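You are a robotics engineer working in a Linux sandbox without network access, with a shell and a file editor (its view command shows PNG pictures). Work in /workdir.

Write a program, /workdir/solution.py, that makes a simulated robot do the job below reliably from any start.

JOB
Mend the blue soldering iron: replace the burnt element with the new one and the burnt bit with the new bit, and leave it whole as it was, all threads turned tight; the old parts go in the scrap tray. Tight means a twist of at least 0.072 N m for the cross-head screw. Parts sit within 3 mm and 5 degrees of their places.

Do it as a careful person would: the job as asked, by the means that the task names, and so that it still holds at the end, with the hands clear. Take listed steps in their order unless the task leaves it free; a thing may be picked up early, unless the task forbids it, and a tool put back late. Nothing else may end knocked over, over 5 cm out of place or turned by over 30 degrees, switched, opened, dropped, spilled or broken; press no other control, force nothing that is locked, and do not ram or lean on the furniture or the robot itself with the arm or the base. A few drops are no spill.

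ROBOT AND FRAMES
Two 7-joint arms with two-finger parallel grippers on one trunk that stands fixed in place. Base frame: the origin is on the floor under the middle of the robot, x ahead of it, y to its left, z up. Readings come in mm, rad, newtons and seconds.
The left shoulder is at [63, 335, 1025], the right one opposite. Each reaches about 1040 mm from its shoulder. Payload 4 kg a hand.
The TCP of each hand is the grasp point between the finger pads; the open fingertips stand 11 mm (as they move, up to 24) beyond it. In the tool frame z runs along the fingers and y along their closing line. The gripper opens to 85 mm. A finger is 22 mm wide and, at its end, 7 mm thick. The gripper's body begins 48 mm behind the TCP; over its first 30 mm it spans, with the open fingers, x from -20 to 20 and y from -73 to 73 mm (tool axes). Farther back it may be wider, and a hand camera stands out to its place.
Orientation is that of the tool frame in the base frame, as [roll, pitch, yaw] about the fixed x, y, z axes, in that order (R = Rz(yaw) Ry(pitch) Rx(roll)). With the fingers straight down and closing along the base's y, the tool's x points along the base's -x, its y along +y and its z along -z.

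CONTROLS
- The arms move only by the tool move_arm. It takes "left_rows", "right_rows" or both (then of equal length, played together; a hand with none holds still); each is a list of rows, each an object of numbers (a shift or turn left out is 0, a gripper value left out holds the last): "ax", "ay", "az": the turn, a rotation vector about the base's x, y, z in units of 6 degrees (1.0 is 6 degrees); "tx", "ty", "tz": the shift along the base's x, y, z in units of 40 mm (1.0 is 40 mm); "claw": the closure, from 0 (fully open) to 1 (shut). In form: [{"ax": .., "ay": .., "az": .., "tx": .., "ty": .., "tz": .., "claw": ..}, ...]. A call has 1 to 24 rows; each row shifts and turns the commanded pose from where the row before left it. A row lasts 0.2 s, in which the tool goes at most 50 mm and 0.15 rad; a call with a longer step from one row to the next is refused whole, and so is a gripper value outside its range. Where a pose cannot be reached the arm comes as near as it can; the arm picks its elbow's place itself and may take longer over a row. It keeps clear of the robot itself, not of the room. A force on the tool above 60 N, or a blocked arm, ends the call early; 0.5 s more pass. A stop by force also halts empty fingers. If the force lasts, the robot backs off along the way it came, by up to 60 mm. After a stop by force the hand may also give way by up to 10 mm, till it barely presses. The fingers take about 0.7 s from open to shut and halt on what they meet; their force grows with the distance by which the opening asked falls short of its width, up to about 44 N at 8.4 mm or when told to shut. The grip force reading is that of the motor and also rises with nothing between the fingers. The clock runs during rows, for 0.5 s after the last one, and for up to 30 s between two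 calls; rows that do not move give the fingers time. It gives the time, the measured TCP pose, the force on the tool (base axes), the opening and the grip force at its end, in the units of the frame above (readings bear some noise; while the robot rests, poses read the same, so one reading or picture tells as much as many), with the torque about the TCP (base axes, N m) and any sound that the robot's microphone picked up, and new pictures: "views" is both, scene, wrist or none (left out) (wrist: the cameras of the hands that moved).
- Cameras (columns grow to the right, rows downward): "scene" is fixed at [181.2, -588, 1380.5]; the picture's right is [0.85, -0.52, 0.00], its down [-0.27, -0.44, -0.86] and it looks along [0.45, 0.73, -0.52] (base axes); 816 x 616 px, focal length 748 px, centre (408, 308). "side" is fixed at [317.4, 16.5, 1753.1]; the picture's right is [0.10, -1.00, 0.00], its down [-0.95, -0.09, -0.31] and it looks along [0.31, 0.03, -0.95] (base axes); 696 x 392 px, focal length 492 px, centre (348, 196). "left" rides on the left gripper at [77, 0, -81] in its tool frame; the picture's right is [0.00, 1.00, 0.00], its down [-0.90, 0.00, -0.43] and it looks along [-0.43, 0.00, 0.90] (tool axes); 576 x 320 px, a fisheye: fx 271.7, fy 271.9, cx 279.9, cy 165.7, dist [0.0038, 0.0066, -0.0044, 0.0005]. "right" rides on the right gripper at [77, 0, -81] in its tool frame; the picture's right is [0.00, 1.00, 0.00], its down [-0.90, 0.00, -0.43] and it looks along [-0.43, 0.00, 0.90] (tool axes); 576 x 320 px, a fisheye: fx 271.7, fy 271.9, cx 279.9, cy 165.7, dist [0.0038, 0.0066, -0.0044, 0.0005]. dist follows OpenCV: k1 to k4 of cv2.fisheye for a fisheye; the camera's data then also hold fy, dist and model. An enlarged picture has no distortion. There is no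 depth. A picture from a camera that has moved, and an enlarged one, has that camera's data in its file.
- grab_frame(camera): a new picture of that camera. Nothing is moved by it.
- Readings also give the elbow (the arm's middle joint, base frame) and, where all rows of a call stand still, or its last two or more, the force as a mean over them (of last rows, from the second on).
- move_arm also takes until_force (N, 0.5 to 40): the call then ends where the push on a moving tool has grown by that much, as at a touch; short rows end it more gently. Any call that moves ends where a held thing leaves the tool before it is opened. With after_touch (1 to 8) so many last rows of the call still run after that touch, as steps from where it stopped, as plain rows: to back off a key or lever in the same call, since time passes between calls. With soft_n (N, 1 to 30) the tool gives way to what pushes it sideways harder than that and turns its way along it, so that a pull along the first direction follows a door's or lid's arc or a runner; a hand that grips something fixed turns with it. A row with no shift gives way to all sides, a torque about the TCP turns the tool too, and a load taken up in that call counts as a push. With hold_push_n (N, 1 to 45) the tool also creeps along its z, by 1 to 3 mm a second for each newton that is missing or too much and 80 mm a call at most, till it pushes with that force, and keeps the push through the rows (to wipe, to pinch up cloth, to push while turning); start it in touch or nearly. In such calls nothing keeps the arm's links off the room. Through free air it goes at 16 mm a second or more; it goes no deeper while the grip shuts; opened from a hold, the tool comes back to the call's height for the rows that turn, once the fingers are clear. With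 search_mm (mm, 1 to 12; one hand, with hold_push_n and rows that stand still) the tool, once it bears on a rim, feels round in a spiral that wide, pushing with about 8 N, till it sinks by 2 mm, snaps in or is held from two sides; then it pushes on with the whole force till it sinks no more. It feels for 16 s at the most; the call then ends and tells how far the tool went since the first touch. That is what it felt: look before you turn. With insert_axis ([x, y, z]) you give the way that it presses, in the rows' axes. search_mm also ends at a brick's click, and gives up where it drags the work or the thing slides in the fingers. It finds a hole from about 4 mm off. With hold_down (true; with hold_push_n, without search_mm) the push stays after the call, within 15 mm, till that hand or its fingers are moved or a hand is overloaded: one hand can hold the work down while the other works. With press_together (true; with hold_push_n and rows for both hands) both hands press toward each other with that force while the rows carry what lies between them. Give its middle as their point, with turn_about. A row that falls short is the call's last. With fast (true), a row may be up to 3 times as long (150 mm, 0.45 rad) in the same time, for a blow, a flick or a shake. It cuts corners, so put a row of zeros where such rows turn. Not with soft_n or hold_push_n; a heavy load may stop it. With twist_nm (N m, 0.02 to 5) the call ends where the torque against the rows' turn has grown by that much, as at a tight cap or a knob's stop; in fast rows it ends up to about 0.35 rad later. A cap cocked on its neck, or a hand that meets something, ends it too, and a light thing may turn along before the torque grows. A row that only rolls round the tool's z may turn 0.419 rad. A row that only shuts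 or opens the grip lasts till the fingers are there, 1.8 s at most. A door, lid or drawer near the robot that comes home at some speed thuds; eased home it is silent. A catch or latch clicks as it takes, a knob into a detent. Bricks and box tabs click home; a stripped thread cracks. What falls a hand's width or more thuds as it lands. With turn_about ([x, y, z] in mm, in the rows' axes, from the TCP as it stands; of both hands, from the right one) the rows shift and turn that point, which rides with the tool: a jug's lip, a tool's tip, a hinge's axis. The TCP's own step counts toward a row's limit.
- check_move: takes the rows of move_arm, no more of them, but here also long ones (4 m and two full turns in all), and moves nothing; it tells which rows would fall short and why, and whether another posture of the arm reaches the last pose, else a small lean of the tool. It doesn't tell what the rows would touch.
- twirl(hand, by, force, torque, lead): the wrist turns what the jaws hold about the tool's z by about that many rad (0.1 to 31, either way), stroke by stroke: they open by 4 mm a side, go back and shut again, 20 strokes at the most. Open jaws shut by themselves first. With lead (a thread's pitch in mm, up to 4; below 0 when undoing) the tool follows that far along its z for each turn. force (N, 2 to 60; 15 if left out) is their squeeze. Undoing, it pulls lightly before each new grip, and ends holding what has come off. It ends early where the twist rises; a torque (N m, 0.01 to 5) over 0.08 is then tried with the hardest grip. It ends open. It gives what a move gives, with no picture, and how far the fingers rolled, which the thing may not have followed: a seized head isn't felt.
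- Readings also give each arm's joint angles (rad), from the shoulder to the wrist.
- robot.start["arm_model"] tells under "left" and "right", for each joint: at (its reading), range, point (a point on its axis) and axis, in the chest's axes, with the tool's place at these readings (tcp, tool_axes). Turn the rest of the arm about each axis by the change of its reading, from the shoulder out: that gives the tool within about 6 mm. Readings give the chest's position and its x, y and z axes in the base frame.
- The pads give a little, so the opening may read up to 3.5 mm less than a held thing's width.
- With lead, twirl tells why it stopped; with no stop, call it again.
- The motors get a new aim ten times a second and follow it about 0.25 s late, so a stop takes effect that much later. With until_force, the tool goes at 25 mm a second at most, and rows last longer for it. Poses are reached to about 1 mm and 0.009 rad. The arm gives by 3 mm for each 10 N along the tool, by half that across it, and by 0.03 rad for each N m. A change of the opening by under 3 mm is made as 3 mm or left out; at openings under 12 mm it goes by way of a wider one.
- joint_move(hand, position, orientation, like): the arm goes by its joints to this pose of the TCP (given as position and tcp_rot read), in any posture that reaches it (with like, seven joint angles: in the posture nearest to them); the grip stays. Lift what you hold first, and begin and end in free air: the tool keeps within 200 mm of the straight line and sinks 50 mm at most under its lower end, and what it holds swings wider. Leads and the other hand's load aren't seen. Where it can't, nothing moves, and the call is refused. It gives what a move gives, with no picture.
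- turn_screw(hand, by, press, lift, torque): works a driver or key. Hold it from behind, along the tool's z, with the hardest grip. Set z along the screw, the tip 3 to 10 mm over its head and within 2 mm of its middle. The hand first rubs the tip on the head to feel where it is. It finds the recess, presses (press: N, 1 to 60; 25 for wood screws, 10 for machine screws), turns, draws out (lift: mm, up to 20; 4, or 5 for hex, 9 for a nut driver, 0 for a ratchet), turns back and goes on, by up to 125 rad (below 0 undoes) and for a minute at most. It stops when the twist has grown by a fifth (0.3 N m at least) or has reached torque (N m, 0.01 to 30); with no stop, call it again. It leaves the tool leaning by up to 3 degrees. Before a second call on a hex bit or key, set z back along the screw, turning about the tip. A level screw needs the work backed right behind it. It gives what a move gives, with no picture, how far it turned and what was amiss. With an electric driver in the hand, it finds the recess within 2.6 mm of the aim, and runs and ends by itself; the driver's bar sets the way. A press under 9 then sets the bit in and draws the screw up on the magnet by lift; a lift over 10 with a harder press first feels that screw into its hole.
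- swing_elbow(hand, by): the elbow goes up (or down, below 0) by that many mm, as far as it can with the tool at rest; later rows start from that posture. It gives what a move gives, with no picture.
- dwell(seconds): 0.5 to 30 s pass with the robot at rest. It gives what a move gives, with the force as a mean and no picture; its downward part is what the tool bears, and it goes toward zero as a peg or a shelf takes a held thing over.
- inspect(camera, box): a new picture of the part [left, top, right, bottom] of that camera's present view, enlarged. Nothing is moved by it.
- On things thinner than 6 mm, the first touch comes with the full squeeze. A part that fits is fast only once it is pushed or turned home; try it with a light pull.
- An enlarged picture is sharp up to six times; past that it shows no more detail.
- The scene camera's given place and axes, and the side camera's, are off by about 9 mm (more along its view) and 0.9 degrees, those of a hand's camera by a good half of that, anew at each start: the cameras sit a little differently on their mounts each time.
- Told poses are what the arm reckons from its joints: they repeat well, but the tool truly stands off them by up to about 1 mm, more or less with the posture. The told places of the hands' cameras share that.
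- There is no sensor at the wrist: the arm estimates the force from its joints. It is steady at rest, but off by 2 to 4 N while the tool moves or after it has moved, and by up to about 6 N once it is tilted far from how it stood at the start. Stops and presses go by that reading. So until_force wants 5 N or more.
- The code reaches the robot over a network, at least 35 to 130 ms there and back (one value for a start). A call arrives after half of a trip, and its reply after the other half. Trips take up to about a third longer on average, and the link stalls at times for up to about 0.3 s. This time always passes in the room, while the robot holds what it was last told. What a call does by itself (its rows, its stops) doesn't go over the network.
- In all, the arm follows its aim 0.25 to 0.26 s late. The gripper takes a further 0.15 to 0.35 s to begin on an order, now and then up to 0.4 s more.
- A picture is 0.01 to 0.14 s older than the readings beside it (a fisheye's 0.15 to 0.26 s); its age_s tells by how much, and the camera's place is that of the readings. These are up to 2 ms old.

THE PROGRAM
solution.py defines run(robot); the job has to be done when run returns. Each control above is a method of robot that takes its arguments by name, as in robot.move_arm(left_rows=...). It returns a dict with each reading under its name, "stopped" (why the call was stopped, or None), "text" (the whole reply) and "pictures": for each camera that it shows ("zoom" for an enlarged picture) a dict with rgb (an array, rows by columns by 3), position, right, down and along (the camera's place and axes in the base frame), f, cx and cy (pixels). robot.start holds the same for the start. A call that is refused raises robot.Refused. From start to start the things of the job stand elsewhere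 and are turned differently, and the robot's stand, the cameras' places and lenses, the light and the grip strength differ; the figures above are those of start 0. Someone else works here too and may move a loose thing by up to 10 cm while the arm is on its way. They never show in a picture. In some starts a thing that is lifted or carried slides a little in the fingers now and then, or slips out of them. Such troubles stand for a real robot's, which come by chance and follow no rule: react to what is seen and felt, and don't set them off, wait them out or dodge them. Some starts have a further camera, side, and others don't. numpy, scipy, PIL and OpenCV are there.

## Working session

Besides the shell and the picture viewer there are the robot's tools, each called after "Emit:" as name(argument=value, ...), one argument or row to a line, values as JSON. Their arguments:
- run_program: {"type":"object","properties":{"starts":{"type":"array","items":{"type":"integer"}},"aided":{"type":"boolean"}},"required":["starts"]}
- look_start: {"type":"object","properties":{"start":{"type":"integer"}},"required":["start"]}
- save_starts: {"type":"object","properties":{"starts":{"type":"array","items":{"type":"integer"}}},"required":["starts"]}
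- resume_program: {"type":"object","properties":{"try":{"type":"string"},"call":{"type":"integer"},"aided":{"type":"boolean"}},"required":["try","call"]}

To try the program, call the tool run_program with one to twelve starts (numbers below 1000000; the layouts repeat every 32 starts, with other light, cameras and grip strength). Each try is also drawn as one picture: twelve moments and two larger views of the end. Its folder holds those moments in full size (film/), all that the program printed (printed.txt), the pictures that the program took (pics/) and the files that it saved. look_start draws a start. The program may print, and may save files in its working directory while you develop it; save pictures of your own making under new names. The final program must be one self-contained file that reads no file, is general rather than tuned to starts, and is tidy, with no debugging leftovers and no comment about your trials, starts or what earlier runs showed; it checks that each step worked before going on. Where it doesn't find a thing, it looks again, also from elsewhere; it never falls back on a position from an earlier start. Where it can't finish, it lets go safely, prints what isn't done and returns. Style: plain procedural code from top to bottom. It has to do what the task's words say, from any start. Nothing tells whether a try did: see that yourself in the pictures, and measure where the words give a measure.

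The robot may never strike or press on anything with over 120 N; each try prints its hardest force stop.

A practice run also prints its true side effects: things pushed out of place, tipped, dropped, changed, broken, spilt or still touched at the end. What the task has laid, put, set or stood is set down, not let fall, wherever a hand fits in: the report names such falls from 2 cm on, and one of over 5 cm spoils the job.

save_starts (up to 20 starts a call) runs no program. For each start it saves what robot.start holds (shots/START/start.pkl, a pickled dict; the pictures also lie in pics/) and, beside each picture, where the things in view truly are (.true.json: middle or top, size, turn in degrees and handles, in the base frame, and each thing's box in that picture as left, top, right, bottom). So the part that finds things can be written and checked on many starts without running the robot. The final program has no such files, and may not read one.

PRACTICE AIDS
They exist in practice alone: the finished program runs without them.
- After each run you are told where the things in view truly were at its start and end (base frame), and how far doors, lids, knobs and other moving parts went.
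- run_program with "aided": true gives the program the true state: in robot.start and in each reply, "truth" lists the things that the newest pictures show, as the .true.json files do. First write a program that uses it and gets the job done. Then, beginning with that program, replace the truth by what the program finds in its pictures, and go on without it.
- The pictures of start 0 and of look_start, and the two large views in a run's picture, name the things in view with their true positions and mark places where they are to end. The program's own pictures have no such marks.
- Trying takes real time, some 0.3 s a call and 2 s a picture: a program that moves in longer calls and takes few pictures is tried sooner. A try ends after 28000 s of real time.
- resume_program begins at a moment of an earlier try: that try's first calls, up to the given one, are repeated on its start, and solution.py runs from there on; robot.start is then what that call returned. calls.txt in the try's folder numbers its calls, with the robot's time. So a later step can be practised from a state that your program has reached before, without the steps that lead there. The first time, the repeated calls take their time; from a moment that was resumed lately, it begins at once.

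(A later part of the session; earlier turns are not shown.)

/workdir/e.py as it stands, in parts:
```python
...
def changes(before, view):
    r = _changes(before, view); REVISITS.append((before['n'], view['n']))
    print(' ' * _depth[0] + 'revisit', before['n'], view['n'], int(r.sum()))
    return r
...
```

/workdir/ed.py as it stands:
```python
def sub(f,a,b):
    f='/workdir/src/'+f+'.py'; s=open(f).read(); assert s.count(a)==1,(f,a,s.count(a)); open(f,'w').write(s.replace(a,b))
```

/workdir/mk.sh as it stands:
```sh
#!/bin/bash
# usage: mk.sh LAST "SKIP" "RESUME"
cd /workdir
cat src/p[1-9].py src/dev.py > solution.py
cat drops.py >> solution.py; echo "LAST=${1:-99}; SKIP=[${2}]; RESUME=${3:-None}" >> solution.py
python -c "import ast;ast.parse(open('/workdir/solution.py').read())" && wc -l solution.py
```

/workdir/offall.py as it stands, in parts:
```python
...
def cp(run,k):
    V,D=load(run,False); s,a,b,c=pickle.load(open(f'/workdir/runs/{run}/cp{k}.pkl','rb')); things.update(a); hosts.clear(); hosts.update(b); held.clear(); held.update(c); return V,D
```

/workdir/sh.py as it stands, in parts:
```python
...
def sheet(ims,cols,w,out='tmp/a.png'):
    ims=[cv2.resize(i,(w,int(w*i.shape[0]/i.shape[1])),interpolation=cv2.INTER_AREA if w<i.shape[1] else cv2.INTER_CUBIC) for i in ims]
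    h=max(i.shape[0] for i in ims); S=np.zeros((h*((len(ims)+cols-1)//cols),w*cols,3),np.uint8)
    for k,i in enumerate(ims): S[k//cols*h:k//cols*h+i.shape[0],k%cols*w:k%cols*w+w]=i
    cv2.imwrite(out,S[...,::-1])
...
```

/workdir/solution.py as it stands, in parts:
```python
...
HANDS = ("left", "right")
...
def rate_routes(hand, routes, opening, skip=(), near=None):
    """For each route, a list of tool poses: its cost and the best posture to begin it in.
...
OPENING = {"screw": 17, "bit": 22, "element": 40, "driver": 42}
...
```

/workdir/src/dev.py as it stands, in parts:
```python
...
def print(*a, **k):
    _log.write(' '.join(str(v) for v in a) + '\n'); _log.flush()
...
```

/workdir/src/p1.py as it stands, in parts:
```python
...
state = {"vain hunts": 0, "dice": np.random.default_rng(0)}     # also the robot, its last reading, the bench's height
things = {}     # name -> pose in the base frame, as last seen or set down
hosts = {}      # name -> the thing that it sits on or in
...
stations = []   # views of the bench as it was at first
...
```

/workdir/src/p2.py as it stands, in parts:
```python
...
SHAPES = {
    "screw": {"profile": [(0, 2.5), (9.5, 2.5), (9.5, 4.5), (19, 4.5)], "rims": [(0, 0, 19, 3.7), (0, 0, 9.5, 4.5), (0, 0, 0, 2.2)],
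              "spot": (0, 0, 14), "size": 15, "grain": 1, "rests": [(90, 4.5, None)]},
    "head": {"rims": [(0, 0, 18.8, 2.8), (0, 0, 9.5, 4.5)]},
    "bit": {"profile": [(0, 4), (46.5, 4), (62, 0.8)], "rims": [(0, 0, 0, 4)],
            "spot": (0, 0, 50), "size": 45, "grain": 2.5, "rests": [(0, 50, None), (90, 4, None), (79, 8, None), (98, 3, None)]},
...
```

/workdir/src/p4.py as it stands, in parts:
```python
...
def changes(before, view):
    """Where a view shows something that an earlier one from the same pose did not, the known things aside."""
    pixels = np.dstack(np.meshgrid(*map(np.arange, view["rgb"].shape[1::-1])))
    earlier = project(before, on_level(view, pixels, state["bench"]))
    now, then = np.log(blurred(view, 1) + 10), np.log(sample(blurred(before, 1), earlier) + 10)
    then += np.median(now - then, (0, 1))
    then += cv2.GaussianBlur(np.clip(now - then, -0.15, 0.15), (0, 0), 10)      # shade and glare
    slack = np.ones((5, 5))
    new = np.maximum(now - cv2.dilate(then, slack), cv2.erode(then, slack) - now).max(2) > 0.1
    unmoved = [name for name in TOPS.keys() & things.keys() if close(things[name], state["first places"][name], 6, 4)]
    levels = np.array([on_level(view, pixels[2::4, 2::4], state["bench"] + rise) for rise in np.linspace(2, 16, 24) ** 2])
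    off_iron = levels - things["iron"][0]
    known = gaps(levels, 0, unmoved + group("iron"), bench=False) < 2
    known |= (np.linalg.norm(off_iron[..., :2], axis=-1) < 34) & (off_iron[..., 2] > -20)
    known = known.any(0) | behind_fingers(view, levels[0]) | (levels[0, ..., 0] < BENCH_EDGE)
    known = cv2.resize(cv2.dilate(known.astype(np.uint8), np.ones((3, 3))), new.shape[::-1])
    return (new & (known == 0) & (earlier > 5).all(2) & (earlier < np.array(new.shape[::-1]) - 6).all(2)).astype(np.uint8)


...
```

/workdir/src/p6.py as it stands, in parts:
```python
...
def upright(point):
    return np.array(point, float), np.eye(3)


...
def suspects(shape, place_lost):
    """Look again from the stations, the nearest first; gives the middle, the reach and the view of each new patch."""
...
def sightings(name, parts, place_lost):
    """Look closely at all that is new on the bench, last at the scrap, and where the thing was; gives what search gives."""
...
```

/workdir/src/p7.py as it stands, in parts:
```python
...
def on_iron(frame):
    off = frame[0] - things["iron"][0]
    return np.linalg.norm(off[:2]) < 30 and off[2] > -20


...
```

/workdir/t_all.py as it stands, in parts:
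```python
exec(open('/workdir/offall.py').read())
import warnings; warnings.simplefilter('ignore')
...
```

```bash
cd /workdir && cat src/p8.py src/p9.py
```

```text
# ---------------------------------------------------------------- the driver

STROKE_RISE = 0.6       # of a screw in one stroke of 270 degrees


def driver_grip(hand, frame):
    """The right hand takes the driver across its collar, the left one from behind."""
    if hand == "right":
        return grip_pose(frame, UP, *GRIPS["driver", "lying"][0])
    return join(spun(frame, bearing(UP @ frame[1])), upright((0, 0, 43)))


def pass_driver(giver):
    """Hand the driver over to the other hand."""
    taker = other_hand(giver)
    meeting = np.array([things["iron"][0][0] - 125, 30, state["bench"] + 220]), tool_axes(90, 88)
    park(taker)
    set_fingers(taker, 60)
    begin_route(giver, [[driver_grip(giver, meeting)]], width(giver))
    see_grasp(giver, spread=(2, 0.5, 2, 0.5, 2, 0.5))
    frame = join(pose(giver), held[giver][1])
    begin_route(taker, [[backed(driver_grip(taker, frame), 75)]], 60)
    found, quality = refine([look(taker, place(frame, (0, 0, 70)), 90)], [("driver", frame)], (2, 2, 2, 0.7, 0.7, 0))
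    frame = found if quality > 0.3 else frame
    tool = driver_grip(taker, frame)
    stopped = move_to(taker, tool, step=8, until_force=10)
    settle(taker, (0, 0, 0), tool[0], 0.8, 2)
    set_fingers(taker, 60 if stopped else 0)
    check_grip(giver)
    if not 20 < width(taker) < 38:
        set_fingers(taker, 60)
        move_to(taker, backed(tool, 75))
        raise Failed("the driver could not be handed over")
    held[taker] = "driver", join(invert(pose(taker)), frame)
    del held[giver]
    set_fingers(giver, 60)
    move_to(giver, backed(pose(giver), 75))
    check_grip(taker)


def driver_tip():
    return place(held["left"][1], (0, 0, 204))


def spin_driver(axis, degrees, rise=0, **how):
    """Turn the driver about its tip, rising by so much meanwhile; tell why that was stopped, if it was."""
    calls = 1 if how.get("fast") else 3
    count = int(abs(degrees) / 13) + 1
    rows = [row(axis * rise / count / calls, axis * np.radians(degrees) / count / calls)] * count + [row()] * 2
    for _ in range(calls):
        stopped = play("left", rows, turn_about=(pose("left")[1] @ driver_tip()).tolist(), **how)
        if stopped:
            return stopped
    return ""


def take_stations(name, way):
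    """The right hand goes to watch a screw from the side, the left one holds the driver high over it.

    The driver leans toward the shoulder as far as the arm's reach asks for. Gives the tool's axes for the work.
    """
    head, iron = place(join(things["iron"], screw_seat(name, LOOSE)), (0, 0, 19)), things["iron"][0]
    sides = [bearing(head - iron) + s * a for s in (-1, 1) for a in range(60, 121, 10)]
    watches = [[(head + 5 * UP - tool_axes(side, 78) @ (15, 0, 90), tool_axes(side, 78))] for side in sides]
    if rate_routes("right", watches, width("right"))[0].min() > 5:
        park("left")
    side = sides[begin_route("right", watches, width("right"))]
    inward = bearing(chain("left", reading("left", "joint angles")[None])[2][0, 1] - head)
    options, routes = [], []
    for lean, aside in [(0, 0), *itertools.product((2.5, 5, 7, 9, 11), (-25, 0, 25))]:
        hinge = heading(inward + 90 + aside)
        leant = about(hinge, lean)
        if np.linalg.norm((head + 80 * leant @ UP - iron)[:2]) < 15.5:
            continue
        for roll in side + np.add.outer((90, 270), (-25, 0, 25)).ravel():
            turns = [leant @ tool_axes(roll + way * quarter, 0) for quarter in (0, 90, 180, 270)]
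            stations = [(95, about(hinge, 9) @ turns[0])] + [(15, axes) for axes in turns]
            routes.append([(head + height * UP - axes @ driver_tip(), axes) for height, axes in stations])
            options.append((0.04 * lean ** 2, turns[0]))
    return options[begin_route("left", routes, width("left"), extra=np.array([cost for cost, _ in options]))][1]


def watch(name, iron_seen, spread=(2.5, 0.05, 3, 0.02, 1.5, 0)):
    """See the driver's tip and the screw from the side; gives how high the screw stands over its tight place.

    iron_seen is where the right hand sees the iron; it ties that hand's view to the left hand's.
    """
    seat = join(things["iron"], screw_seat(name, TIGHT))
    feet = seat[0] + np.outer(np.arange(-1.5, 6.5, 0.1), UP)
    for _ in range(3):
        view = look("right", place(things[name], (0, 0, 32)), 48)
        view["tool"] = shifted(view["tool"], things["iron"][0] - iron_seen)
        score = rate_poses([view], [("head", seat)], feet, np.tile(seat[1], (len(feet), 1, 1)), 0.3, 0.7)
        peaks = score == maximum_filter1d(score, 21)        # a pin behind the screw can look like its recess
        fits = [refine([view], [("screw", (foot, seat[1]))], (0.6, 0.6, 0.1, 1.5, 1.5, 0)) for foot in feet[peaks]]
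        frame, quality = fits[np.argmax(score[peaks] * [quality for _, quality in fits])]
        if see_grasp("left", view, spread) and quality > 0.27:
            things[name] = frame
            return (frame[0] - seat[0])[2]
        spread = 1.5 * np.array(spread)
    raise Failed("the %s or the driver's tip is not seen" % name)


def driver_sits_well():
    position, axes = held["left"][1]
    grip = position + 43 * axes[:, 2]
    return abs(grip[0]) < 6 and -12 < grip[2] < 16 and axes[2, 2] > np.cos(np.radians(4))


def aim_driver(name, axes, way):
    """Bring the driver's tip over a screw and measure both from several sides; gives where the right hand sees the iron."""
    axis = -axes[:, 2]
    sight("left", "iron")
    move_to("left", (place(things[name], (0, 0, 19)) + 18 * axis - axes @ driver_tip(), axes), step=8, until_force=10)
    seen, quality = refine([look("right", things["iron"][0] + 10 * UP, 48)], parts_of(group("iron")), (2, 2, 2, 0, 0, 0.3))
    if quality < 0.4 or not sight("left", "iron"):
        raise Failed("the iron is not seen")
    watch(name, seen[0])
    shift_by("left", place(things[name], (0, 0, 19)) + 12 * axis - place(pose("left"), driver_tip()))
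    first = things["iron"]
    spin_driver(axis, 180 * way, fast=True)
    if sight("left", "iron"):       # the camera's errors cancel between opposite sides
        move_group(group("iron"), ((first[0] + things["iron"][0]) / 2, first[1]))
    watch(name, seen[0])
    spin_driver(axis, -90 * way, fast=True)
    watch(name, seen[0], (0.05, 1, 0.05, 0.5, 0.02, 0))
    spin_driver(axis, -90 * way, fast=True)
    return seen[0]


def stroke(name, axis, way, **how):
    """One turn of the driver through 270 degrees; tell whether the twist against it stopped it."""
    head, start = place(things[name], (0, 0, 19)), pose("left")[1]
    shift_by("left", head + 5 * axis - place(pose("left"), driver_tip()))
    settle("left", driver_tip(), head + 2 * axis, 0.8, 3)
    play("left", [row(-4.5 * axis)] * 2 + [row()])
    stopped = spin_driver(axis, 270 * way, STROKE_RISE * way, **how)
    if not stopped and abs(driver_tip()[0]) > 1.2:       # set the driver straight in the fingers, with the screw as the pivot
        shift_by("left", np.clip(0.7 * driver_tip()[0], -3, 3) * pose("left")[1][:, 0])
    turned = (way * np.degrees(turn_between(start, pose("left")[1]) @ axis) + 30) % 360 - 30
    shift_by("left", 16 * axis)
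    spin_driver(axis, -way * (turned if stopped else 270), fast=True)
    return "torque" in stopped


def drive(name, way):
    """Undo (way 1) or tighten (way -1) a screw; tell whether that is done, or the driver has to be gripped anew."""
    axes = take_stations(name, way)
    axis, high = -axes[:, 2], pose("left")
    iron_seen, stops, undone = aim_driver(name, axes, way), 0, 0
    for _ in range(25):
        height = watch(name, iron_seen)
        undone = max(height, undone + STROKE_RISE) if height > 3.7 else height      # a free screw rises no further
        done = undone > 6.1 if way > 0 else stops > 1 and height < 1.8
        if done or not driver_sits_well():
            move_to("left", high, step=10)
            return done
        if way > 0:
            stroke(name, axis, way, fast=True)
        else:
            stops = stops + 1 if stroke(name, axis, way, fast=not stops, twist_nm=0.5) else 0
    move_to("left", high, step=10)
    raise Failed("the %s does not turn" % name)


def drive_all(way, waiting):
    """Fetch the driver, undo or tighten the screws in the list, striking them off, and put the driver back."""
    for _ in range(40):
        try:
            if not held and not waiting and "driver" not in homes:
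                return
            if not held and "driver" not in things:
                hunt("driver")
            elif not held:
                take("driver", hands=["right"])
            elif "right" in held and not waiting:
                park("left")
                deliver("right", None, [shifted(homes["driver"], 6 * UP)])
                del homes["driver"]
                park("right")
            elif "right" in held:
                pass_driver("right")
            elif not waiting or not driver_sits_well():
                pass_driver("left")
            elif drive(waiting[0], way):
                del waiting[0]
        except Dropped as lost:
            hunt(*lost.args)
    raise Failed("the work with the driver could not be finished")


# ---------------------------------------------------------------- the job

def tray_seats(kind, across):
    """Poses for a part just over the tray's floor."""
    (tilt, height, _), length = SHAPES[kind]["rests"][1], SHAPES[kind]["profile"][-1][0]
    turns = [about(UP, yaw) @ about(Y, tilt) for yaw in (0, 180)]
    return [((0, across, 14 + height) - axes @ (0, 0, length / 2), axes) for axes in turns]


def in_tray(name):
    return over_tray(place(things[name], [(0, 0, 0), SHAPES[kind_of(name)]["profile"][-1][0] * UP]))


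def find_dropped(name, place_lost, holes):
    """A part that fell near one of the holes is looked for there when it is taken again, any other on the bench."""
    near = [(np.linalg.norm((frame[0] - place_lost)[:2]), host, frame) for host, frame in holes]
    _, host, frame = min(near + [(90, None, None)], key=lambda each: each[0])
    if host:
        hosts[name], things[name] = host, frame
    else:
        hunt(name, place_lost)


def carry(name, host, seats, depth=0):
    """Take a part to one of the seats on a host, and see that it is there."""
    for _ in range(8):
        holes = [(hosts[name], things[name])] if name in hosts else []
        try:
            if name not in things:
                hunt(name)
            if name not in hosts and host == ("tray" if in_tray(name) else "rack"):
                return      # a screw that has fallen on the bench may wait there
            if name not in hosts and host == "rack":
                lay_in_the_open(name)
                continue
            hand = take(name, [join(things[host], seat) for seat in seats])
            if not hand:
                continue
            deliver(hand, host, seats, depth)
            seat = things[name]
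            if depth:
                placed = confirm(hand, name, rise_of(seat)) and things[name][0][2] < seat[0][2] + 1.8
            else:
                placed = confirm(hand, host) and in_tray(name)
            park(hand)
            if placed:
                return
        except Dropped as lost:
            find_dropped(*lost.args, holes + [(host, join(things[host], seats[0]))] * bool(depth))
    raise Failed("the %s does not stay on the %s" % (name, host))


def take_out(name, hole):
    """Move a screw from the iron to a hole of the rack; if it does not come, undo it further."""
    if state.pop("stuck", None) == name:
        drive_all(1, [name])
    try:
        carry(name, "rack", [upright((hole, 0, 12.5))], 9.5)
    except Failed:
        state["stuck"] = name if hosts.get(name) == "iron" else None
        raise


def clear_hands():
    """Set down what a hand holds, the driver at its place and a part on the bench, and move the hands away."""
    try:
        if "driver" in homes:
            drive_all(1, [])
        for hand in list(held):
            set_in_the_open(hand, (0, 0, 20), 0)
    except (Failed, state["robot"].Refused):
        for hand in list(held):
            name, grasp = held.pop(hand)
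            shift_by(hand, (state["bench"] - pose(hand)[0][2]) * UP, step=5, until_force=6)
            things[name] = join(pose(hand), grasp)
            back_off(hand, width(hand) + 12, 60)
    for hand in HANDS:
        with contextlib.suppress(Failed):
            park(hand)


def steps():
    yield "finding the things", survey, ()
    yield "scrapping the burnt bit", carry, ("old bit", "tray", tray_seats("bit", -30))
    yield "undoing the screws", drive_all, (1, list(SCREWS))
    for name, hole in zip(SCREWS, (-60, -30, 0)):
        yield "taking out the " + name, take_out, (name, hole)
    yield "scrapping the burnt element", carry, ("old element", "tray", tray_seats("element", 14))
    yield "fitting the new element", carry, ("new element", "iron", [upright(ELEMENT_SEAT)], 10.5)
    for name in reversed(SCREWS):
        yield "putting in the " + name, carry, (name, "iron", [screw_seat(name, LOOSE)], 4.5)
    yield "tightening the screws", drive_all, (-1, list(SCREWS))
    yield "fitting the new bit", carry, ("new bit", "iron", [upright(BIT_SEAT)], 22.5)


def attempt(title, step, args):
    """Do a step, with up to four tries; tell whether it worked."""
    for _ in range(4):
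        try:
            step(*args)
            return True
        except (Failed, state["robot"].Refused) as trouble:
            print("Trouble in %s: %s" % (title, trouble))
            clear_hands()
    return False


def run(robot):
    state.update(robot=robot, now=robot.start, arms=robot.start["arm_model"], bench=745.0, mounts=dict.fromkeys(HANDS, MOUNT))
    plan = list(steps())
    for number, step in enumerate(plan):
        if not attempt(*step):
            print("Not done: " + "; ".join(title for title, _, _ in plan[number:]) + ".")
            return
    print("The iron is mended.")
```

```bash
cd /workdir && cat src/dev.py; cat t_diff.py; cat off.py; cat offall.py; cat mkdrops.py; cat ed.py
```

```text
# ================= development only
import pickle
np.set_printoptions(precision=2, suppress=True, linewidth=200)
TRUE = {}
LOG = []
MOVES = []
_call = call
def call(name, **args):
    if time.time() > state.get('until', 1e18): state['until'] = 1e18; raise TimeUp()
    r = _call(name, **args)
    state['calls'] = state.get('calls', 0) + 1
    seen = {}
    for t in r.get('truth') or []:
        seen.setdefault(t['name'], []).append(t)
    TRUE.update(seen)
    if 'left_position' in r and name != 'inspect': MOVES.append((state['calls'], name, r['time_s'], {k: r[k] for k in r if k.startswith(('left_', 'right_'))}))
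    if r.get('stopped'): print('   STOP', state['calls'], name, r['stopped'].replace('the force on the tool changed by as much as was asked','TOUCH').split('; the commanded')[0][:130])
    extra = [l for l in r['text'].split('\n') if not l.startswith(('left_', 'right_', 'chest', 'time_s', 'stopped', 'truth', 'left joints', 'right joints', 'stops so far')) and l.strip()]
    if extra and name not in ('inspect', 'grab_frame'): print('   TEXT', name, [e[:200] for e in extra])
    return r
_snap = snap
def snap(hand, box):
    before = state['now']['time_s']
    v = _snap(hand, box)
    if state['now']['time_s'] == before and not state.get('warned'): print('INSPECT HAS NO READINGS'); state['warned'] = 1
    v['n'] = state['calls']; v['tag'] = state.get('tag'); v['true'] = {k: list(t) for k, t in TRUE.items()}
    v['things'] = dict(things); v['hosts'] = dict(hosts); v['held'] = dict(held)
    LOG.append(dict(v, rgb=cv2.imencode('.jpg', v['rgb'], [cv2.IMWRITE_JPEG_QUALITY, 97, cv2.IMWRITE_JPEG_SAMPLING_FACTOR, cv2.IMWRITE_JPEG_SAMPLING_FACTOR_444])[1]))
    return v
def say(tag, h):
    print(tag, 'c', state['calls'], 't', state['now']['time_s'], h, pose(h)[0], 'F', reading(h, 'wrist_force'), 'M', reading(h, 'moment'), 'w', width(h), 'q', reading(h, 'joint angles'))
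def dump():
    keys = ('hand', 'tool', 'opening', 'f', 'centre', 'rgb', 'n', 'tag', 'true', 'things', 'held', 'posture', 'box', 'hosts')
    pickle.dump(dict(views=[{k: v[k] for k in keys} for v in LOG], true=TRUE, moves=MOVES, hosts=hosts, stations=[v['n'] for v in stations], searches=SEARCHES, revisits=REVISITS, state={k: v for k, v in state.items() if k not in ('robot', 'now', 'first views')},
                     now={k: v for k, v in state['now'].items() if k != 'pictures'}, things=things, held=held), open('D.pkl', 'wb'))
_log = open('log.txt', 'w')
def print(*a, **k):
    _log.write(' '.join(str(v) for v in a) + '\n'); _log.flush()
def nearest(name, xy):
    return min(TRUE[name], key=lambda t: np.hypot(*(np.array(t['centre'][:2]) - xy[:2])))
def _fmt(x):
    if isinstance(x, tuple) and len(x) == 2 and isinstance(x[1], np.ndarray) and x[1].shape == (3, 3):
        return '<%s z%s>' % (np.round(x[0], 1), np.round(x[1][:, 2], 3))
    if isinstance(x, np.ndarray) and x.ndim == 2: return ''
    if isinstance(x, dict): return 'view%s' % x.get('n') if 'rgb' in x else str(x)
    if isinstance(x, (list, tuple)): return '(' + ','.join(_fmt(v) for v in x[:4]) + (',..)' if len(x) > 4 else ')')
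    if isinstance(x, (float, np.floating)): return '%.2f' % x
    return str(x)
_depth = [0]
def trace(name, after=None, args=True, pre=False):
    f = globals()[name]
    def g(*a, **k):
        if pre: print(' ' * _depth[0] + '>' + name, _fmt(a) if args else '', 'c', state.get('calls'), 't', state['now']['time_s'])
        _depth[0] += 1
        try: r = f(*a, **k)
        finally: _depth[0] -= 1
        if not pre or r is not None or after: print(' ' * _depth[0] + name, _fmt(a) if args and not pre else '', '->', _fmt(r), after(r, *a, **k) if after else '')
        return r
    globals()[name] = g
FITS = []
_refine = refine
def refine(views, parts, spread):
    r = _refine(views, parts, spread)
    if not state.get('searching') and parts[0][0] != 'pad':
        FITS.append(([v['n'] for v in views], [v['tool'] for v in views], parts, tuple(spread), r, dict(things), {h: (n, join(pose(h), g)) for h, (n, g) in held.items()}))
        print(' ' * _depth[0] + 'fit#%d' % (len(FITS) - 1), 'v', [v['n'] for v in views], [k for k, _ in parts[:2]], 'q %.2f' % r[1], 'd', (r[0][0] - parts[0][1][0]) @ parts[0][1][1], np.degrees(turn_between(parts[0][1][1], r[0][1])) @ parts[0][1][1])
    return r
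_search = search
def search(*a):
    state['searching'] = True
    r = _search(*a)
    state['searching'] = False
    clue = a[4]['n'] if len(a) > 4 and a[4] else None
    SEARCHES.append(([v['n'] for v in a[0]], a[1], a[2], a[3], clue, r, dict(things), dict(hosts), state.get('tag')))
    print(' ' * _depth[0] + 'search#%d' % (len(SEARCHES) - 1), a[1][0][0], [v['n'] for v in a[0]][:3], np.round(a[2]), np.round(a[3]), clue, _fmt(r))
    return r
SEARCHES, REVISITS = [], []
_changes = changes
def changes(before, view):
    r = _changes(before, view); REVISITS.append((before['n'], view['n']))
    print(' ' * _depth[0] + 'revisit', before['n'], view['n'], int(r.sum()))
    return r
class TimeUp(Exception): pass
_rate = rate_routes
_begin = begin_route
def begin_route(hand, routes, opening, skip=(), extra=0, near=None):
    c, p = _rate(hand, routes, opening, skip, near); b = int(np.argmin(c + extra))
    if c[b] > 2.5: print(' ' * _depth[0] + 'route', hand, b, 'cost %.1f' % c[b], routes[b][0][0], p[b])
    globals()['rate_routes'] = lambda *a: (c, p)
    try: return _begin(hand, routes, opening, skip, extra)
    finally: globals()['rate_routes'] = _rate
TN = {'old bit': 'burnt bit', 'old element': 'burnt element', 'driver': 'cross screwdriver'}
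def truth(name, p):
    n = 'cross-head screw' if 'screw' in name else TN.get(name, name)
    if n not in TRUE: return ''
    t = nearest(n, p); return 'TRUE %s %s tilt %s yaw %s' % (t['centre'], t.get('foot_top_z'), t.get('tilt'), t.get('yaw'))
def hf(h): return join(pose(h), held[h][1]) if h in held else None
for n in ('take', 'lay_in_the_open', 'set_in_the_open', 'deliver', 'pass_driver', 'drive', 'hunt'): trace(n, pre=True, args=n != 'deliver')
trace('choose_grip', args=False)
trace('grip_and_lift', args=False, after=lambda r, h, *a: 'w %s F %s' % (width(h), reading(h, 'wrist_force')))
trace('lower_into', args=False, after=lambda r, h, g, d: 'foot-goal %s F %s %s' % (hf(h)[0] - g[0], reading(h, 'wrist_force'), truth(held[h][0], g[0])))
trace('stroke', args=False, after=lambda r, n, *a, **k: 't %s %s' % (state['now']['time_s'], truth(n, things[n][0])))
_spin = spin_driver
def spin_driver(axis, degrees, rise=0, **how):
    r = _spin(axis, degrees, rise, **how)
    if rise: print('  spun', 'tip-head', (place(pose('left'), driver_tip()) - place(things[state['screw']], (0, 0, 19))), 'F', reading('left', 'wrist_force'), 'M', reading('left', 'moment'))
    return r
_drive = drive
def drive(name, way):
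    state['screw'] = name
    return _drive(name, way)
_js = joint_step
def joint_step(hand, angles):
    r = _js(hand, angles)
    if not r: print('  JOINT STEP FAILED', hand, reading(hand, 'joint angles'), angles)
    if r and hand in held and np.linalg.norm(pose(hand)[0] - state['lifted']) > 50: force_drop(hand, 'way')
    return r
trace('take_stations', args=False, after=lambda r, *a: 'lean %.1f' % np.degrees(np.arccos(-r[2, 2])))
trace('confirm')
trace('watch', args=False, after=lambda r, *a: 'tip %s grip %s' % (driver_tip(), place(held['left'][1], (0, 0, 43))))
DROPS = {}
def force_drop(hand, when):
    if state['tag'] == 'survey': return
    key = (int(state['tag']), when)
    plan = DROPS.get(str([round(v) for v in state['robot'].start['left_position']]), [])
    if hand in held and key in plan:
        plan.remove(key)
        print('FORCED DROP', key, held[hand][0], hf(hand)[0])
        set_fingers(hand, 50); call('dwell', seconds=1); check_grip(hand, 'left the tool')
_gl = grip_and_lift
def grip_and_lift(hand, *a):
    r = _gl(hand, *a)
    state['lifted'] = pose(hand)[0]
    if r: force_drop(hand, 'lift')
    return r
_sg = see_grasp
def see_grasp(hand, *a, **k):
    force_drop(hand, 'route')
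    return _sg(hand, *a, **k)
_hunt = hunt
def hunt(name, *p):
    try: _hunt(name, *p)
    finally: print('HUNTED', name, _fmt(things.get(name)), [(t['centre'], t['tilt'], t['yaw']) for t in TRUE.get('cross-head screw' if 'screw' in name else TN.get(name, name), [])])
_dump = dump
def dump():
    _dump(); pickle.dump(FITS, open('F.pkl', 'wb'))
def traced(step):
    def g(*a):
        import traceback
        try: return step(*a)
        except Exception:
            print(traceback.format_exc()[-900:]); dump(); raise
    return g
def run(robot):
    import traceback, copy
    t0 = time.time()
    state.update(robot=robot, now=robot.start, bench=745.0, mounts=dict.fromkeys(HANDS, MOUNT), calls=0)
    first = 0; lost = []
    if RESUME:
        first = RESUME[1]; s, a, b, c = pickle.load(open('/workdir/runs/%s/cp%d.pkl' % RESUME, 'rb'))
        state.update(s); things.update(a); hosts.update(b); held.update(c)
    else: state['arms'] = robot.start['arm_model']
    try:
        for k, (title, step, args) in enumerate(steps()):
            if k < first or k in SKIP: continue
            if k > LAST: break
            pickle.dump(({k: v for k, v in state.items() if k not in ('robot', 'now', 'first views')}, things, hosts, held), open('cp%d.pkl' % k, 'wb'))
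            print('=== step', k, title, 'call', state['calls'], 't', state['now']['time_s'], 'real', int(time.time() - t0))
            state['tag'] = 'survey' if k == 0 else str(k)
            drill = str([round(v) for v in robot.start['left_position']]) in DROPS
            if drill:
                if k == 11 or args and args[0] in lost: continue
                if time.time() - t0 > 3900: break
                state['until'] = time.time() + (1900 if k == 2 else 650)
                try: ok = attempt(title, traced(step), args)
                except TimeUp: ok = False; print('TIME UP'); clear_hands()
                state['until'] = 1e18; dump()
                if not ok:
                    print('GAVE UP'); lost.append(args and args[0])
                    if k in (0, 2, 7) or k in (3, 4, 5, 6) and hosts.get(args[0]) == 'iron': break
            elif not attempt(title, traced(step), args): print('GAVE UP'); break
        print('=== END call', state['calls'], 't', state['now']['time_s'], 'real', int(time.time() - t0))
        pickle.dump(({k: v for k, v in state.items() if k not in ('robot', 'now', 'first views')}, things, hosts, held), open('cpend.pkl', 'wb'))
    except Exception:
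        print(traceback.format_exc()[-1500:])
    dump()
exec(open('/workdir/off.py').read())
V,D=load('032_start13',False); N={v['n']:v for v in V}
def warp(a,b,z):
    px=np.dstack(np.meshgrid(np.arange(a['rgb'].shape[1]),np.arange(a['rgb'].shape[0]))).astype(float)
    return sample(b['rgb'].astype(np.float32),project(b,on_level(a,px,z)))
ims=[]
for i,j in ((2336,3529),(2369,3502),(2630,3154)):
    a,b=N[i],N[j]; A=a['rgb'].astype(np.float32); B=warp(a,b,741)
    d=cv2.GaussianBlur(np.log(A+10)-np.log(B+10),(0,0),1.2); print(a['f'],np.median(d,(0,1)),np.median(np.abs(d-np.median(d,(0,1)))))
    ims+=[a['rgb'],B.astype(np.uint8),np.clip(128+500*d,0,255).astype(np.uint8)]
sheet(ims,3,480)
import pickle,os,sys
for p in ('p1','p2','p3','p4','p5','p6'):
    if os.path.exists(f'/workdir/src/{p}.py'): exec(compile(open(f'/workdir/src/{p}.py').read(),p,'exec'))
from sh import sheet
np.set_printoptions(precision=2,suppress=True,linewidth=200)
def load(run,cal=True):
    D=pickle.load(open(f'/workdir/runs/{run}/D.pkl','rb')); V=D['views']; [v.update(rgb=cv2.imdecode(v['rgb'],1)) for v in V if v['rgb'].ndim<3]; state.clear(); state["vain hunts"]=0; state.update(D["state"]); things.clear(); state['now']=D['now']
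    stations[:]=[v for v in V if v['n'] in D.get('stations',())]
    if cal and state['mounts']['left'][0][0]==77:
        f=f'/workdir/runs/{run}/cal.pkl'
        if not os.path.exists(f):
            z=[calibrate(h,[v for v in V if v['hand']==h and v['tag']=='survey'],[v for v in V if v['hand']==h and v['tag'] in('open','shut')]) for h in HANDS]
            pickle.dump((state['mounts'],z),open(f,'wb'))
        state['mounts'],z=pickle.load(open(f,'rb')); state['bench']=np.mean(z)
    return V,D
def draw(v,parts,im=None,spacing=1.5,occl=True):
    im=v['rgb'].copy() if im is None else im
    for kind,f in parts:
        P,U,N=[a[0] for a in outline(v,kind,f[0][None],f[1][None],spacing)]
        hid=~N.any(1)
        if occl:
            if kind!='pad': hid|=behind_fingers(v,P)
            for k,g in parts: hid|=behind_part(v,P,k,g)
        for u in U[~hid]:
            if abs(u).max()<5000: cv2.circle(im,tuple(np.round(u*16).astype(int)),10,(0,255,0),-1,cv2.LINE_AA,4)
    return im
def old(run):
    out=[]
    for e in pickle.load(open(f'/workdir/runs/{run}/D.pkl','rb'))['log']:
        p=e['pic']
        if 'along' not in p or e['hand'] not in HANDS: continue
        A=Rotation.from_matrix(np.array([p[k] for k in('right','down','along')]).T).as_matrix()
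        out.append(dict(hand=e['hand'],tool=join((np.array(p['position']),A),invert(MOUNT)),opening=e['w'][e['hand']],f=p['f'],centre=np.array([p['cx'],p['cy']])-.5,rgb=p['rgb'],tag=e['tag'],truth=e['truth']))
    return out
import json,glob
def pics(run,hand,opening):
    out=[]
    for f in sorted(glob.glob(f'/workdir/runs/{run}/pics/*zoom.json')):
        p=json.load(open(f))
        A=Rotation.from_matrix(np.array([p[k] for k in('right','down','along')]).T).as_matrix()
        out.append(dict(hand=hand,tool=join((np.array(p['position']),A),invert(MOUNT)),opening=opening,f=p['f'],centre=np.array([p['cx'],p['cy']])-.5,rgb=cv2.imread(f[:-4]+'png')[...,::-1].copy(),tag=f[-13:-10]))
    return out
def load010(st):
    D=pickle.load(open(f'/workdir/runs/010_start{st}/D.pkl','rb')); V=[]; T={}
    for (tag,h),s,pics_,truth,*_ in D:
        if tag=='frame': continue
        p=list(pics_.values())[0]; A=Rotation.from_matrix(np.array([p[k] for k in('right','down','along')]).T).as_matrix()
        V.append(dict(hand=h,tool=join((np.array(p['position']),A),invert(MOUNT)),opening=s[h][2],f=p['f'],centre=np.array([p['cx'],p['cy']])-.5,rgb=p['rgb'],tag=tag))
        for t in truth or []: T[t['name']]=[t]
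    state.clear(); things.clear(); state.update(bench=745.,mounts={h:MOUNT for h in HANDS})
    f=f'/workdir/runs/010_start{st}/cal.pkl'
    if not os.path.exists(f):
        z=[calibrate(h,[v for v in V if v['hand']==h and v['tag']=='survey'],[v for v in V if v['hand']==h and v['tag'] in('open','shut')]) for h in HANDS]
        pickle.dump((state['mounts'],z),open(f,'wb'))
    state['mounts'],z=pickle.load(open(f,'rb')); state['bench']=np.mean(z)
    return [v for v in V if v['tag']=='survey'],T
def surveys():
    for st in (1,5,8,17,20,27): yield (f'010/{st}',*load010(st))
    for r in sorted(glob.glob('/workdir/runs/02*/D.pkl')):
        V,D=load(r.split('/')[-2]); V=[v for v in V if v['tag']=='survey']
        if len(V)>=8: yield r.split('/')[-2],V[:8],{**D['true'],**V[7]['true']}
def true_frames(T):
    F={}; I=np.eye(3); C=lambda n:np.array(T[n][0]['centre'],float); Yw=lambda n,a=0:about(UP,T[n][0]['yaw']+a)
    if 'burnt element' in T: F['iron']=np.r_[C('burnt element')[:2],882],I
    if 'screw block' in T: F['rack']=C('screw block')-11*UP,Yw('screw block')
    if 'spares block' in T: F['spares']=C('spares block')-11*UP,Yw('spares block')
    if 'iron scrap' in T: F['tray']=np.r_[T['iron scrap'][0]['top'][:2],740],Yw('iron scrap',90)
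    if 'cross screwdriver' in T: R=Yw('cross screwdriver')@about(Y,91.8); F['driver']=C('cross screwdriver')-R[:,2]*102-UP*2,R
    if 'new element' in T and T['new element'][0]['tilt']==0: F['new element']=C('new element')-49*UP,Yw('new element',-30)
    return F
exec(open('/workdir/off.py').read())
for p in ('p7','p8','p9'): exec(compile(open(f'/workdir/src/{p}.py').read(),p,'exec'))
def cp(run,k):
    V,D=load(run,False); s,a,b,c=pickle.load(open(f'/workdir/runs/{run}/cp{k}.pkl','rb')); things.update(a); hosts.clear(); hosts.update(b); held.clear(); held.update(c); return V,D
import sys,pickle
def write(plans):
    out={}
    for st,plan in plans.items():
        s=pickle.load(open(f'/workdir/shots/{st}/start.pkl','rb'))
        out[str([round(v) for v in s['left_position']])]=plan
    open('/workdir/drops.py','w').write('DROPS.update(%r)\n'%out); print(out)
def sub(f,a,b):
    f='/workdir/src/'+f+'.py'; s=open(f).read(); assert s.count(a)==1,(f,a,s.count(a)); open(f,'w').write(s.replace(a,b))
```

```bash
cd /workdir && cat > t_c2.py <<'EOF'
exec(open('/workdir/offall.py').read())
V,D=cp('032_start13',1); N={v['n']:v for v in V}
state['first places']=dict(things)
ims=[]
for i,j in ((2336,3529),(2369,3502),(2630,3154)):
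    a,b=N[i],N[j]
    things.clear(); things.update(b['things'])
    hosts.clear()
    for k in things:
        if on_iron(things[k]) and k!='iron': hosts[k]='iron'
    t=time.time(); c=changes(a,b); print(time.time()-t,c.sum(),c.shape,c.dtype)
    o=b['rgb'].copy(); o[c>0]=(255,0,0)
    ims+=[a['rgb'],b['rgb'],o]
sheet(ims,3,480)
EOF
python t_c2.py; cat sh.py
```

```text
0.5490176677703857 15193 (576, 576) uint8
0.47206616401672363 14216 (576, 576) uint8
0.4654386043548584 15336 (576, 576) uint8
import pickle,sys,cv2,numpy as np
def sheet(ims,cols,w,out='tmp/a.png'):
    ims=[cv2.resize(i,(w,int(w*i.shape[0]/i.shape[1])),interpolation=cv2.INTER_AREA if w<i.shape[1] else cv2.INTER_CUBIC) for i in ims]
    h=max(i.shape[0] for i in ims); S=np.zeros((h*((len(ims)+cols-1)//cols),w*cols,3),np.uint8)
    for k,i in enumerate(ims): S[k//cols*h:k//cols*h+i.shape[0],k%cols*w:k%cols*w+w]=i
    cv2.imwrite(out,S[...,::-1])
if __name__=='__main__':
    V=pickle.load(open(sys.argv[1]+'/D.pkl','rb'))['views']
    V=eval('V'+sys.argv[4]) if len(sys.argv)>4 else V; [v.update(rgb=cv2.imdecode(v['rgb'],1)) for v in V if v['rgb'].ndim<3]
    sheet([cv2.putText(v['rgb'].copy(),'%s %s'%(v['n'],v['tag']),(5,25),0,.8,(0,255,0),2) for v in V],int(sys.argv[2]),int(sys.argv[3]))
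```

View /workdir/tmp/a.png

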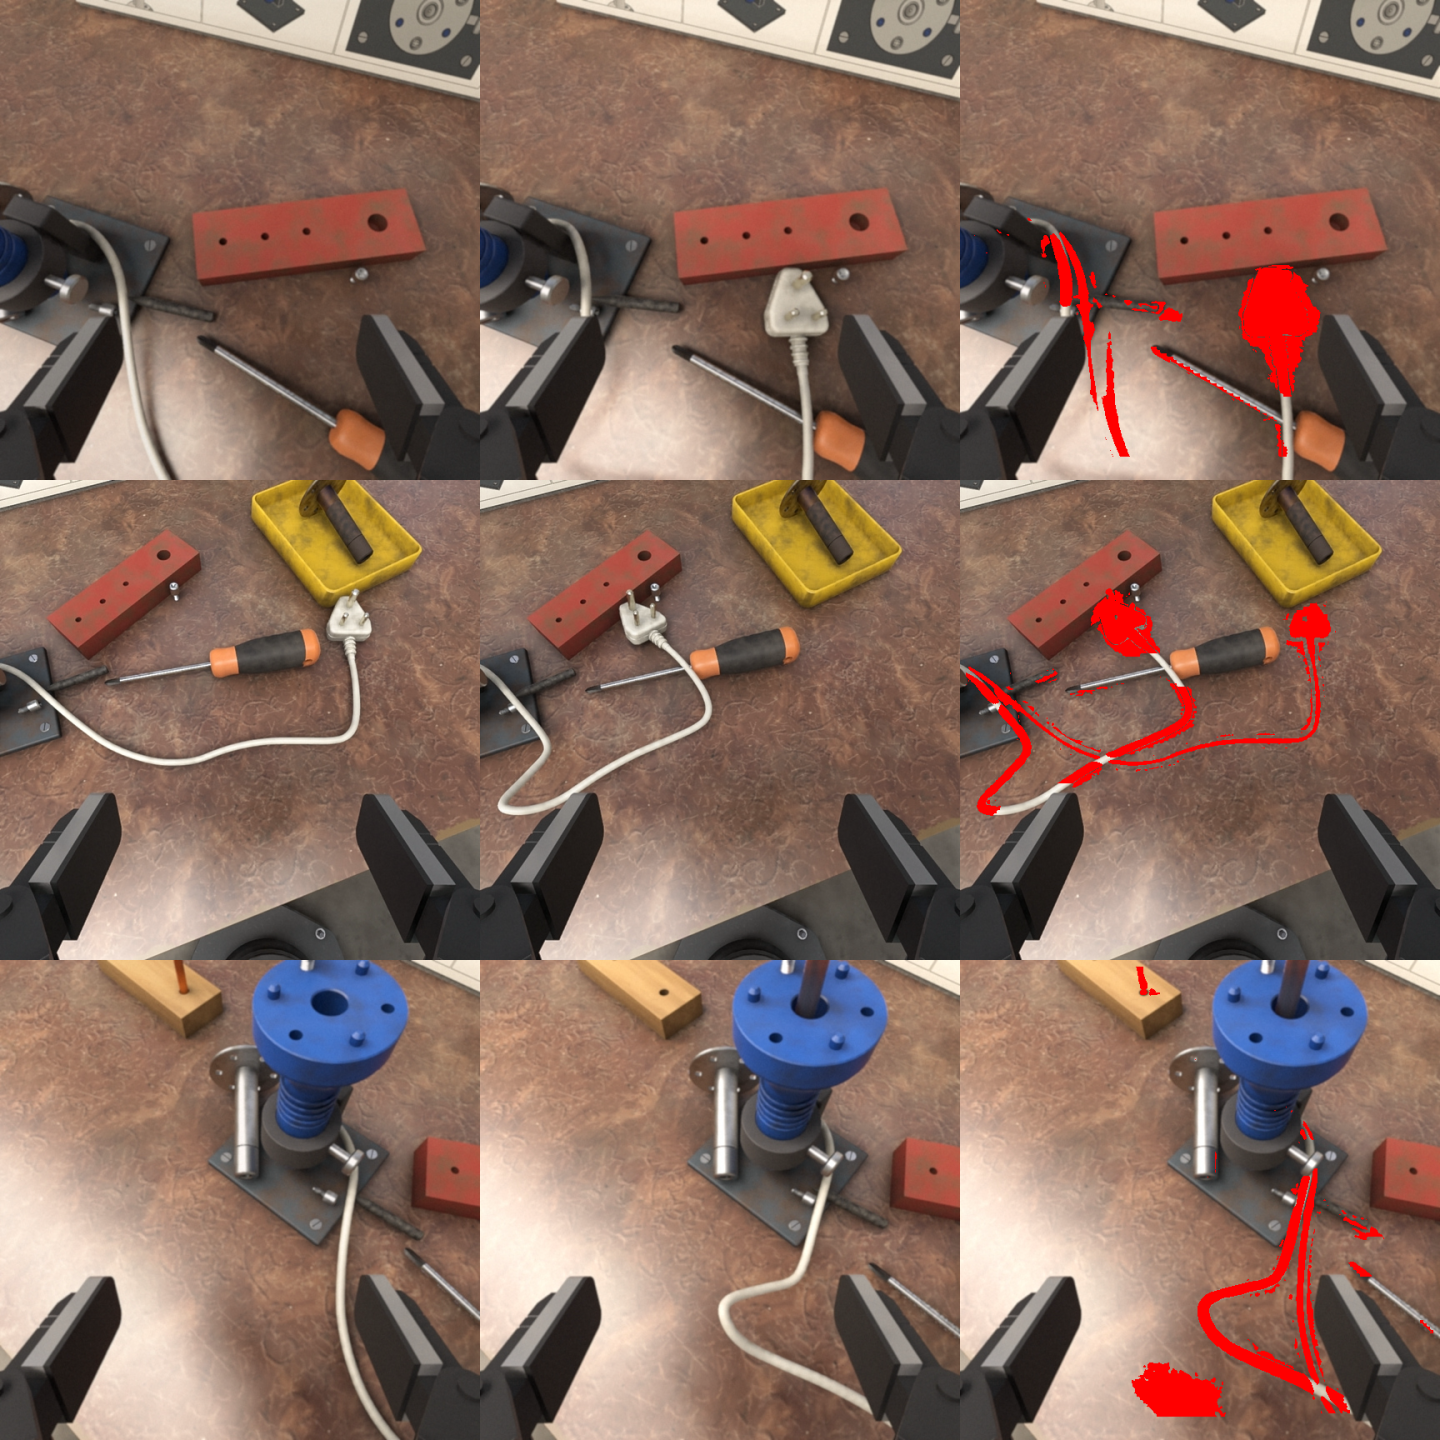

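```bash
cd /workdir && cat > t_c3.py <<'EOF'
exec(open('/workdir/offall.py').read())
V,D=cp('032_start13',1); N={v['n']:v for v in V}
state['first places']=dict(things)
a,b=N[2630],N[3154]
things.clear(); things.update(b['things']); hosts.clear()
for k in things:
    if on_iron(things[k]) and k!='iron': hosts[k]='iron'
things.pop('old bit',None)
stations[:]=[dict(a,posture=np.zeros(7),box=(0,0,1,1))]
park=lambda h:None; travel=lambda *a:True; move_to=lambda *a,**k:None; set_fingers=lambda *a:None; snap=lambda *a:b
look_over=lambda *a,**k:[b]
for kind in ('bit','screw','element','driver'):
    t=time.time()
    print(kind,[(np.round(m),np.round(r)) for m,r,_ in suspects(SHAPES[kind],np.array([600,50,800.]))])
    for f in sightings('old '+kind,[(kind,upright((0,0,0)))],np.array([600,50,800.])): print('  ',f[0] and np.round(f[0][0]),f[1],time.time()-t)
print(b['true'].get('burnt bit'))
EOF
python t_c3.py
```

```text
bit [(array([589.,  25.]), array([19., 28.])), (array([561.,   9.]), array([13., 19.])), (array([631., 102.]), array([20., 18.])), (array([534.,  26.]), array([86., 67.])), (array([423.,  56.]), array([30., 39.])), (array([679., 334.]), array([26., 33.]))]
   [579.  68. 743.] 0.34855107717903416 1.9993598461151123
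   [548.  55. 738.] 0.22069343531301513 2.6475675106048584
   [585.  66. 749.] 0.32454137464392235 3.5369739532470703
   [483. -26. 743.] 0.5966051721820176 4.631836891174316
   [430.  72. 740.] 0.17101049438052873 5.544267416000366
   [649. 273. 773.] 0.1608624613294617 6.164638519287109
screw [(array([589.,  25.]), array([13., 22.])), (array([561.,   9.]), array([ 7., 13.])), (array([631., 102.]), array([14., 12.])), (array([534.,  26.]), array([80., 61.])), (array([559., 144.]), array([15., 10.])), (array([557., -44.]), array([6., 9.])), (array([423.,  56.]), array([24., 33.])), (array([679., 334.]), array([20., 27.]))]
   [594.  23. 744.] 0.5100353 1.103950023651123
   [560.  10. 744.] 0.51396155 1.2248711585998535
   [634. 109. 750.] 0.47880182 1.3521380424499512
   [482. -31. 744.] 0.5724889 1.7087087631225586
   [542. 132. 750.] 0.29804134 1.833371639251709
   [559. -47. 744.] 0.53005016 1.9446439743041992
   [413.  58. 744.] 0.067501485 2.1195170879364014
   [669. 330. 766.] 0.35048202 2.2746078968048096
element [(array([589.,  25.]), array([27., 36.])), (array([534.,  26.]), array([94., 75.])), (array([423.,  56.]), array([38., 47.])), (array([679., 334.]), array([34., 41.]))]
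   [544.  76. 770.] 0.30632681170252773 3.636324167251587
   [562.  79. 765.] 0.3226546390430151 6.559170722961426
   [476. -37. 772.] 0.3072444419128886 9.054667472839355
   [677. 242. 769.] 0.2564570274255804 11.295409917831421
   [613. 193. 780.] 0.461210753511734 14.591672897338867
driver [(array([534.,  26.]), array([96., 77.])), (array([423.,  56.]), array([40., 49.]))]
   [512. 159. 759.] 0.3000815356285367 1.740781545639038
   [468. -46. 758.] 0.23845084230102584 2.3894476890563965
   [535. -44. 755.] 0.345590377846628 3.1814963817596436
[{'name': 'burnt bit', 'centre': [587.0, 54.0, 749.0], 'size': [8.0, 8.0, 62.0], 'yaw': 4.0, 'tilt': 80, 'foot_top_z': [738.0, 760.0]}]
```

```bash
cd /workdir && python - <<'EOF'
from ed import sub
sub('p7','costs += np.min([rate_routes(each, [[grip] for grip in grips], OPENING[kind] + 20)[0] for each in HANDS], 0).clip(0, 10)',
 'costs += np.mean([rate_routes(each, [[grip] for grip in grips], OPENING[kind] + 20)[0].clip(0, 12) for each in HANDS], 0)')
EOF
./mk.sh 99; cp -r src src_033; python -m pyflakes solution.py 2>/dev/null | head
```

```text
1879 solution.py
```

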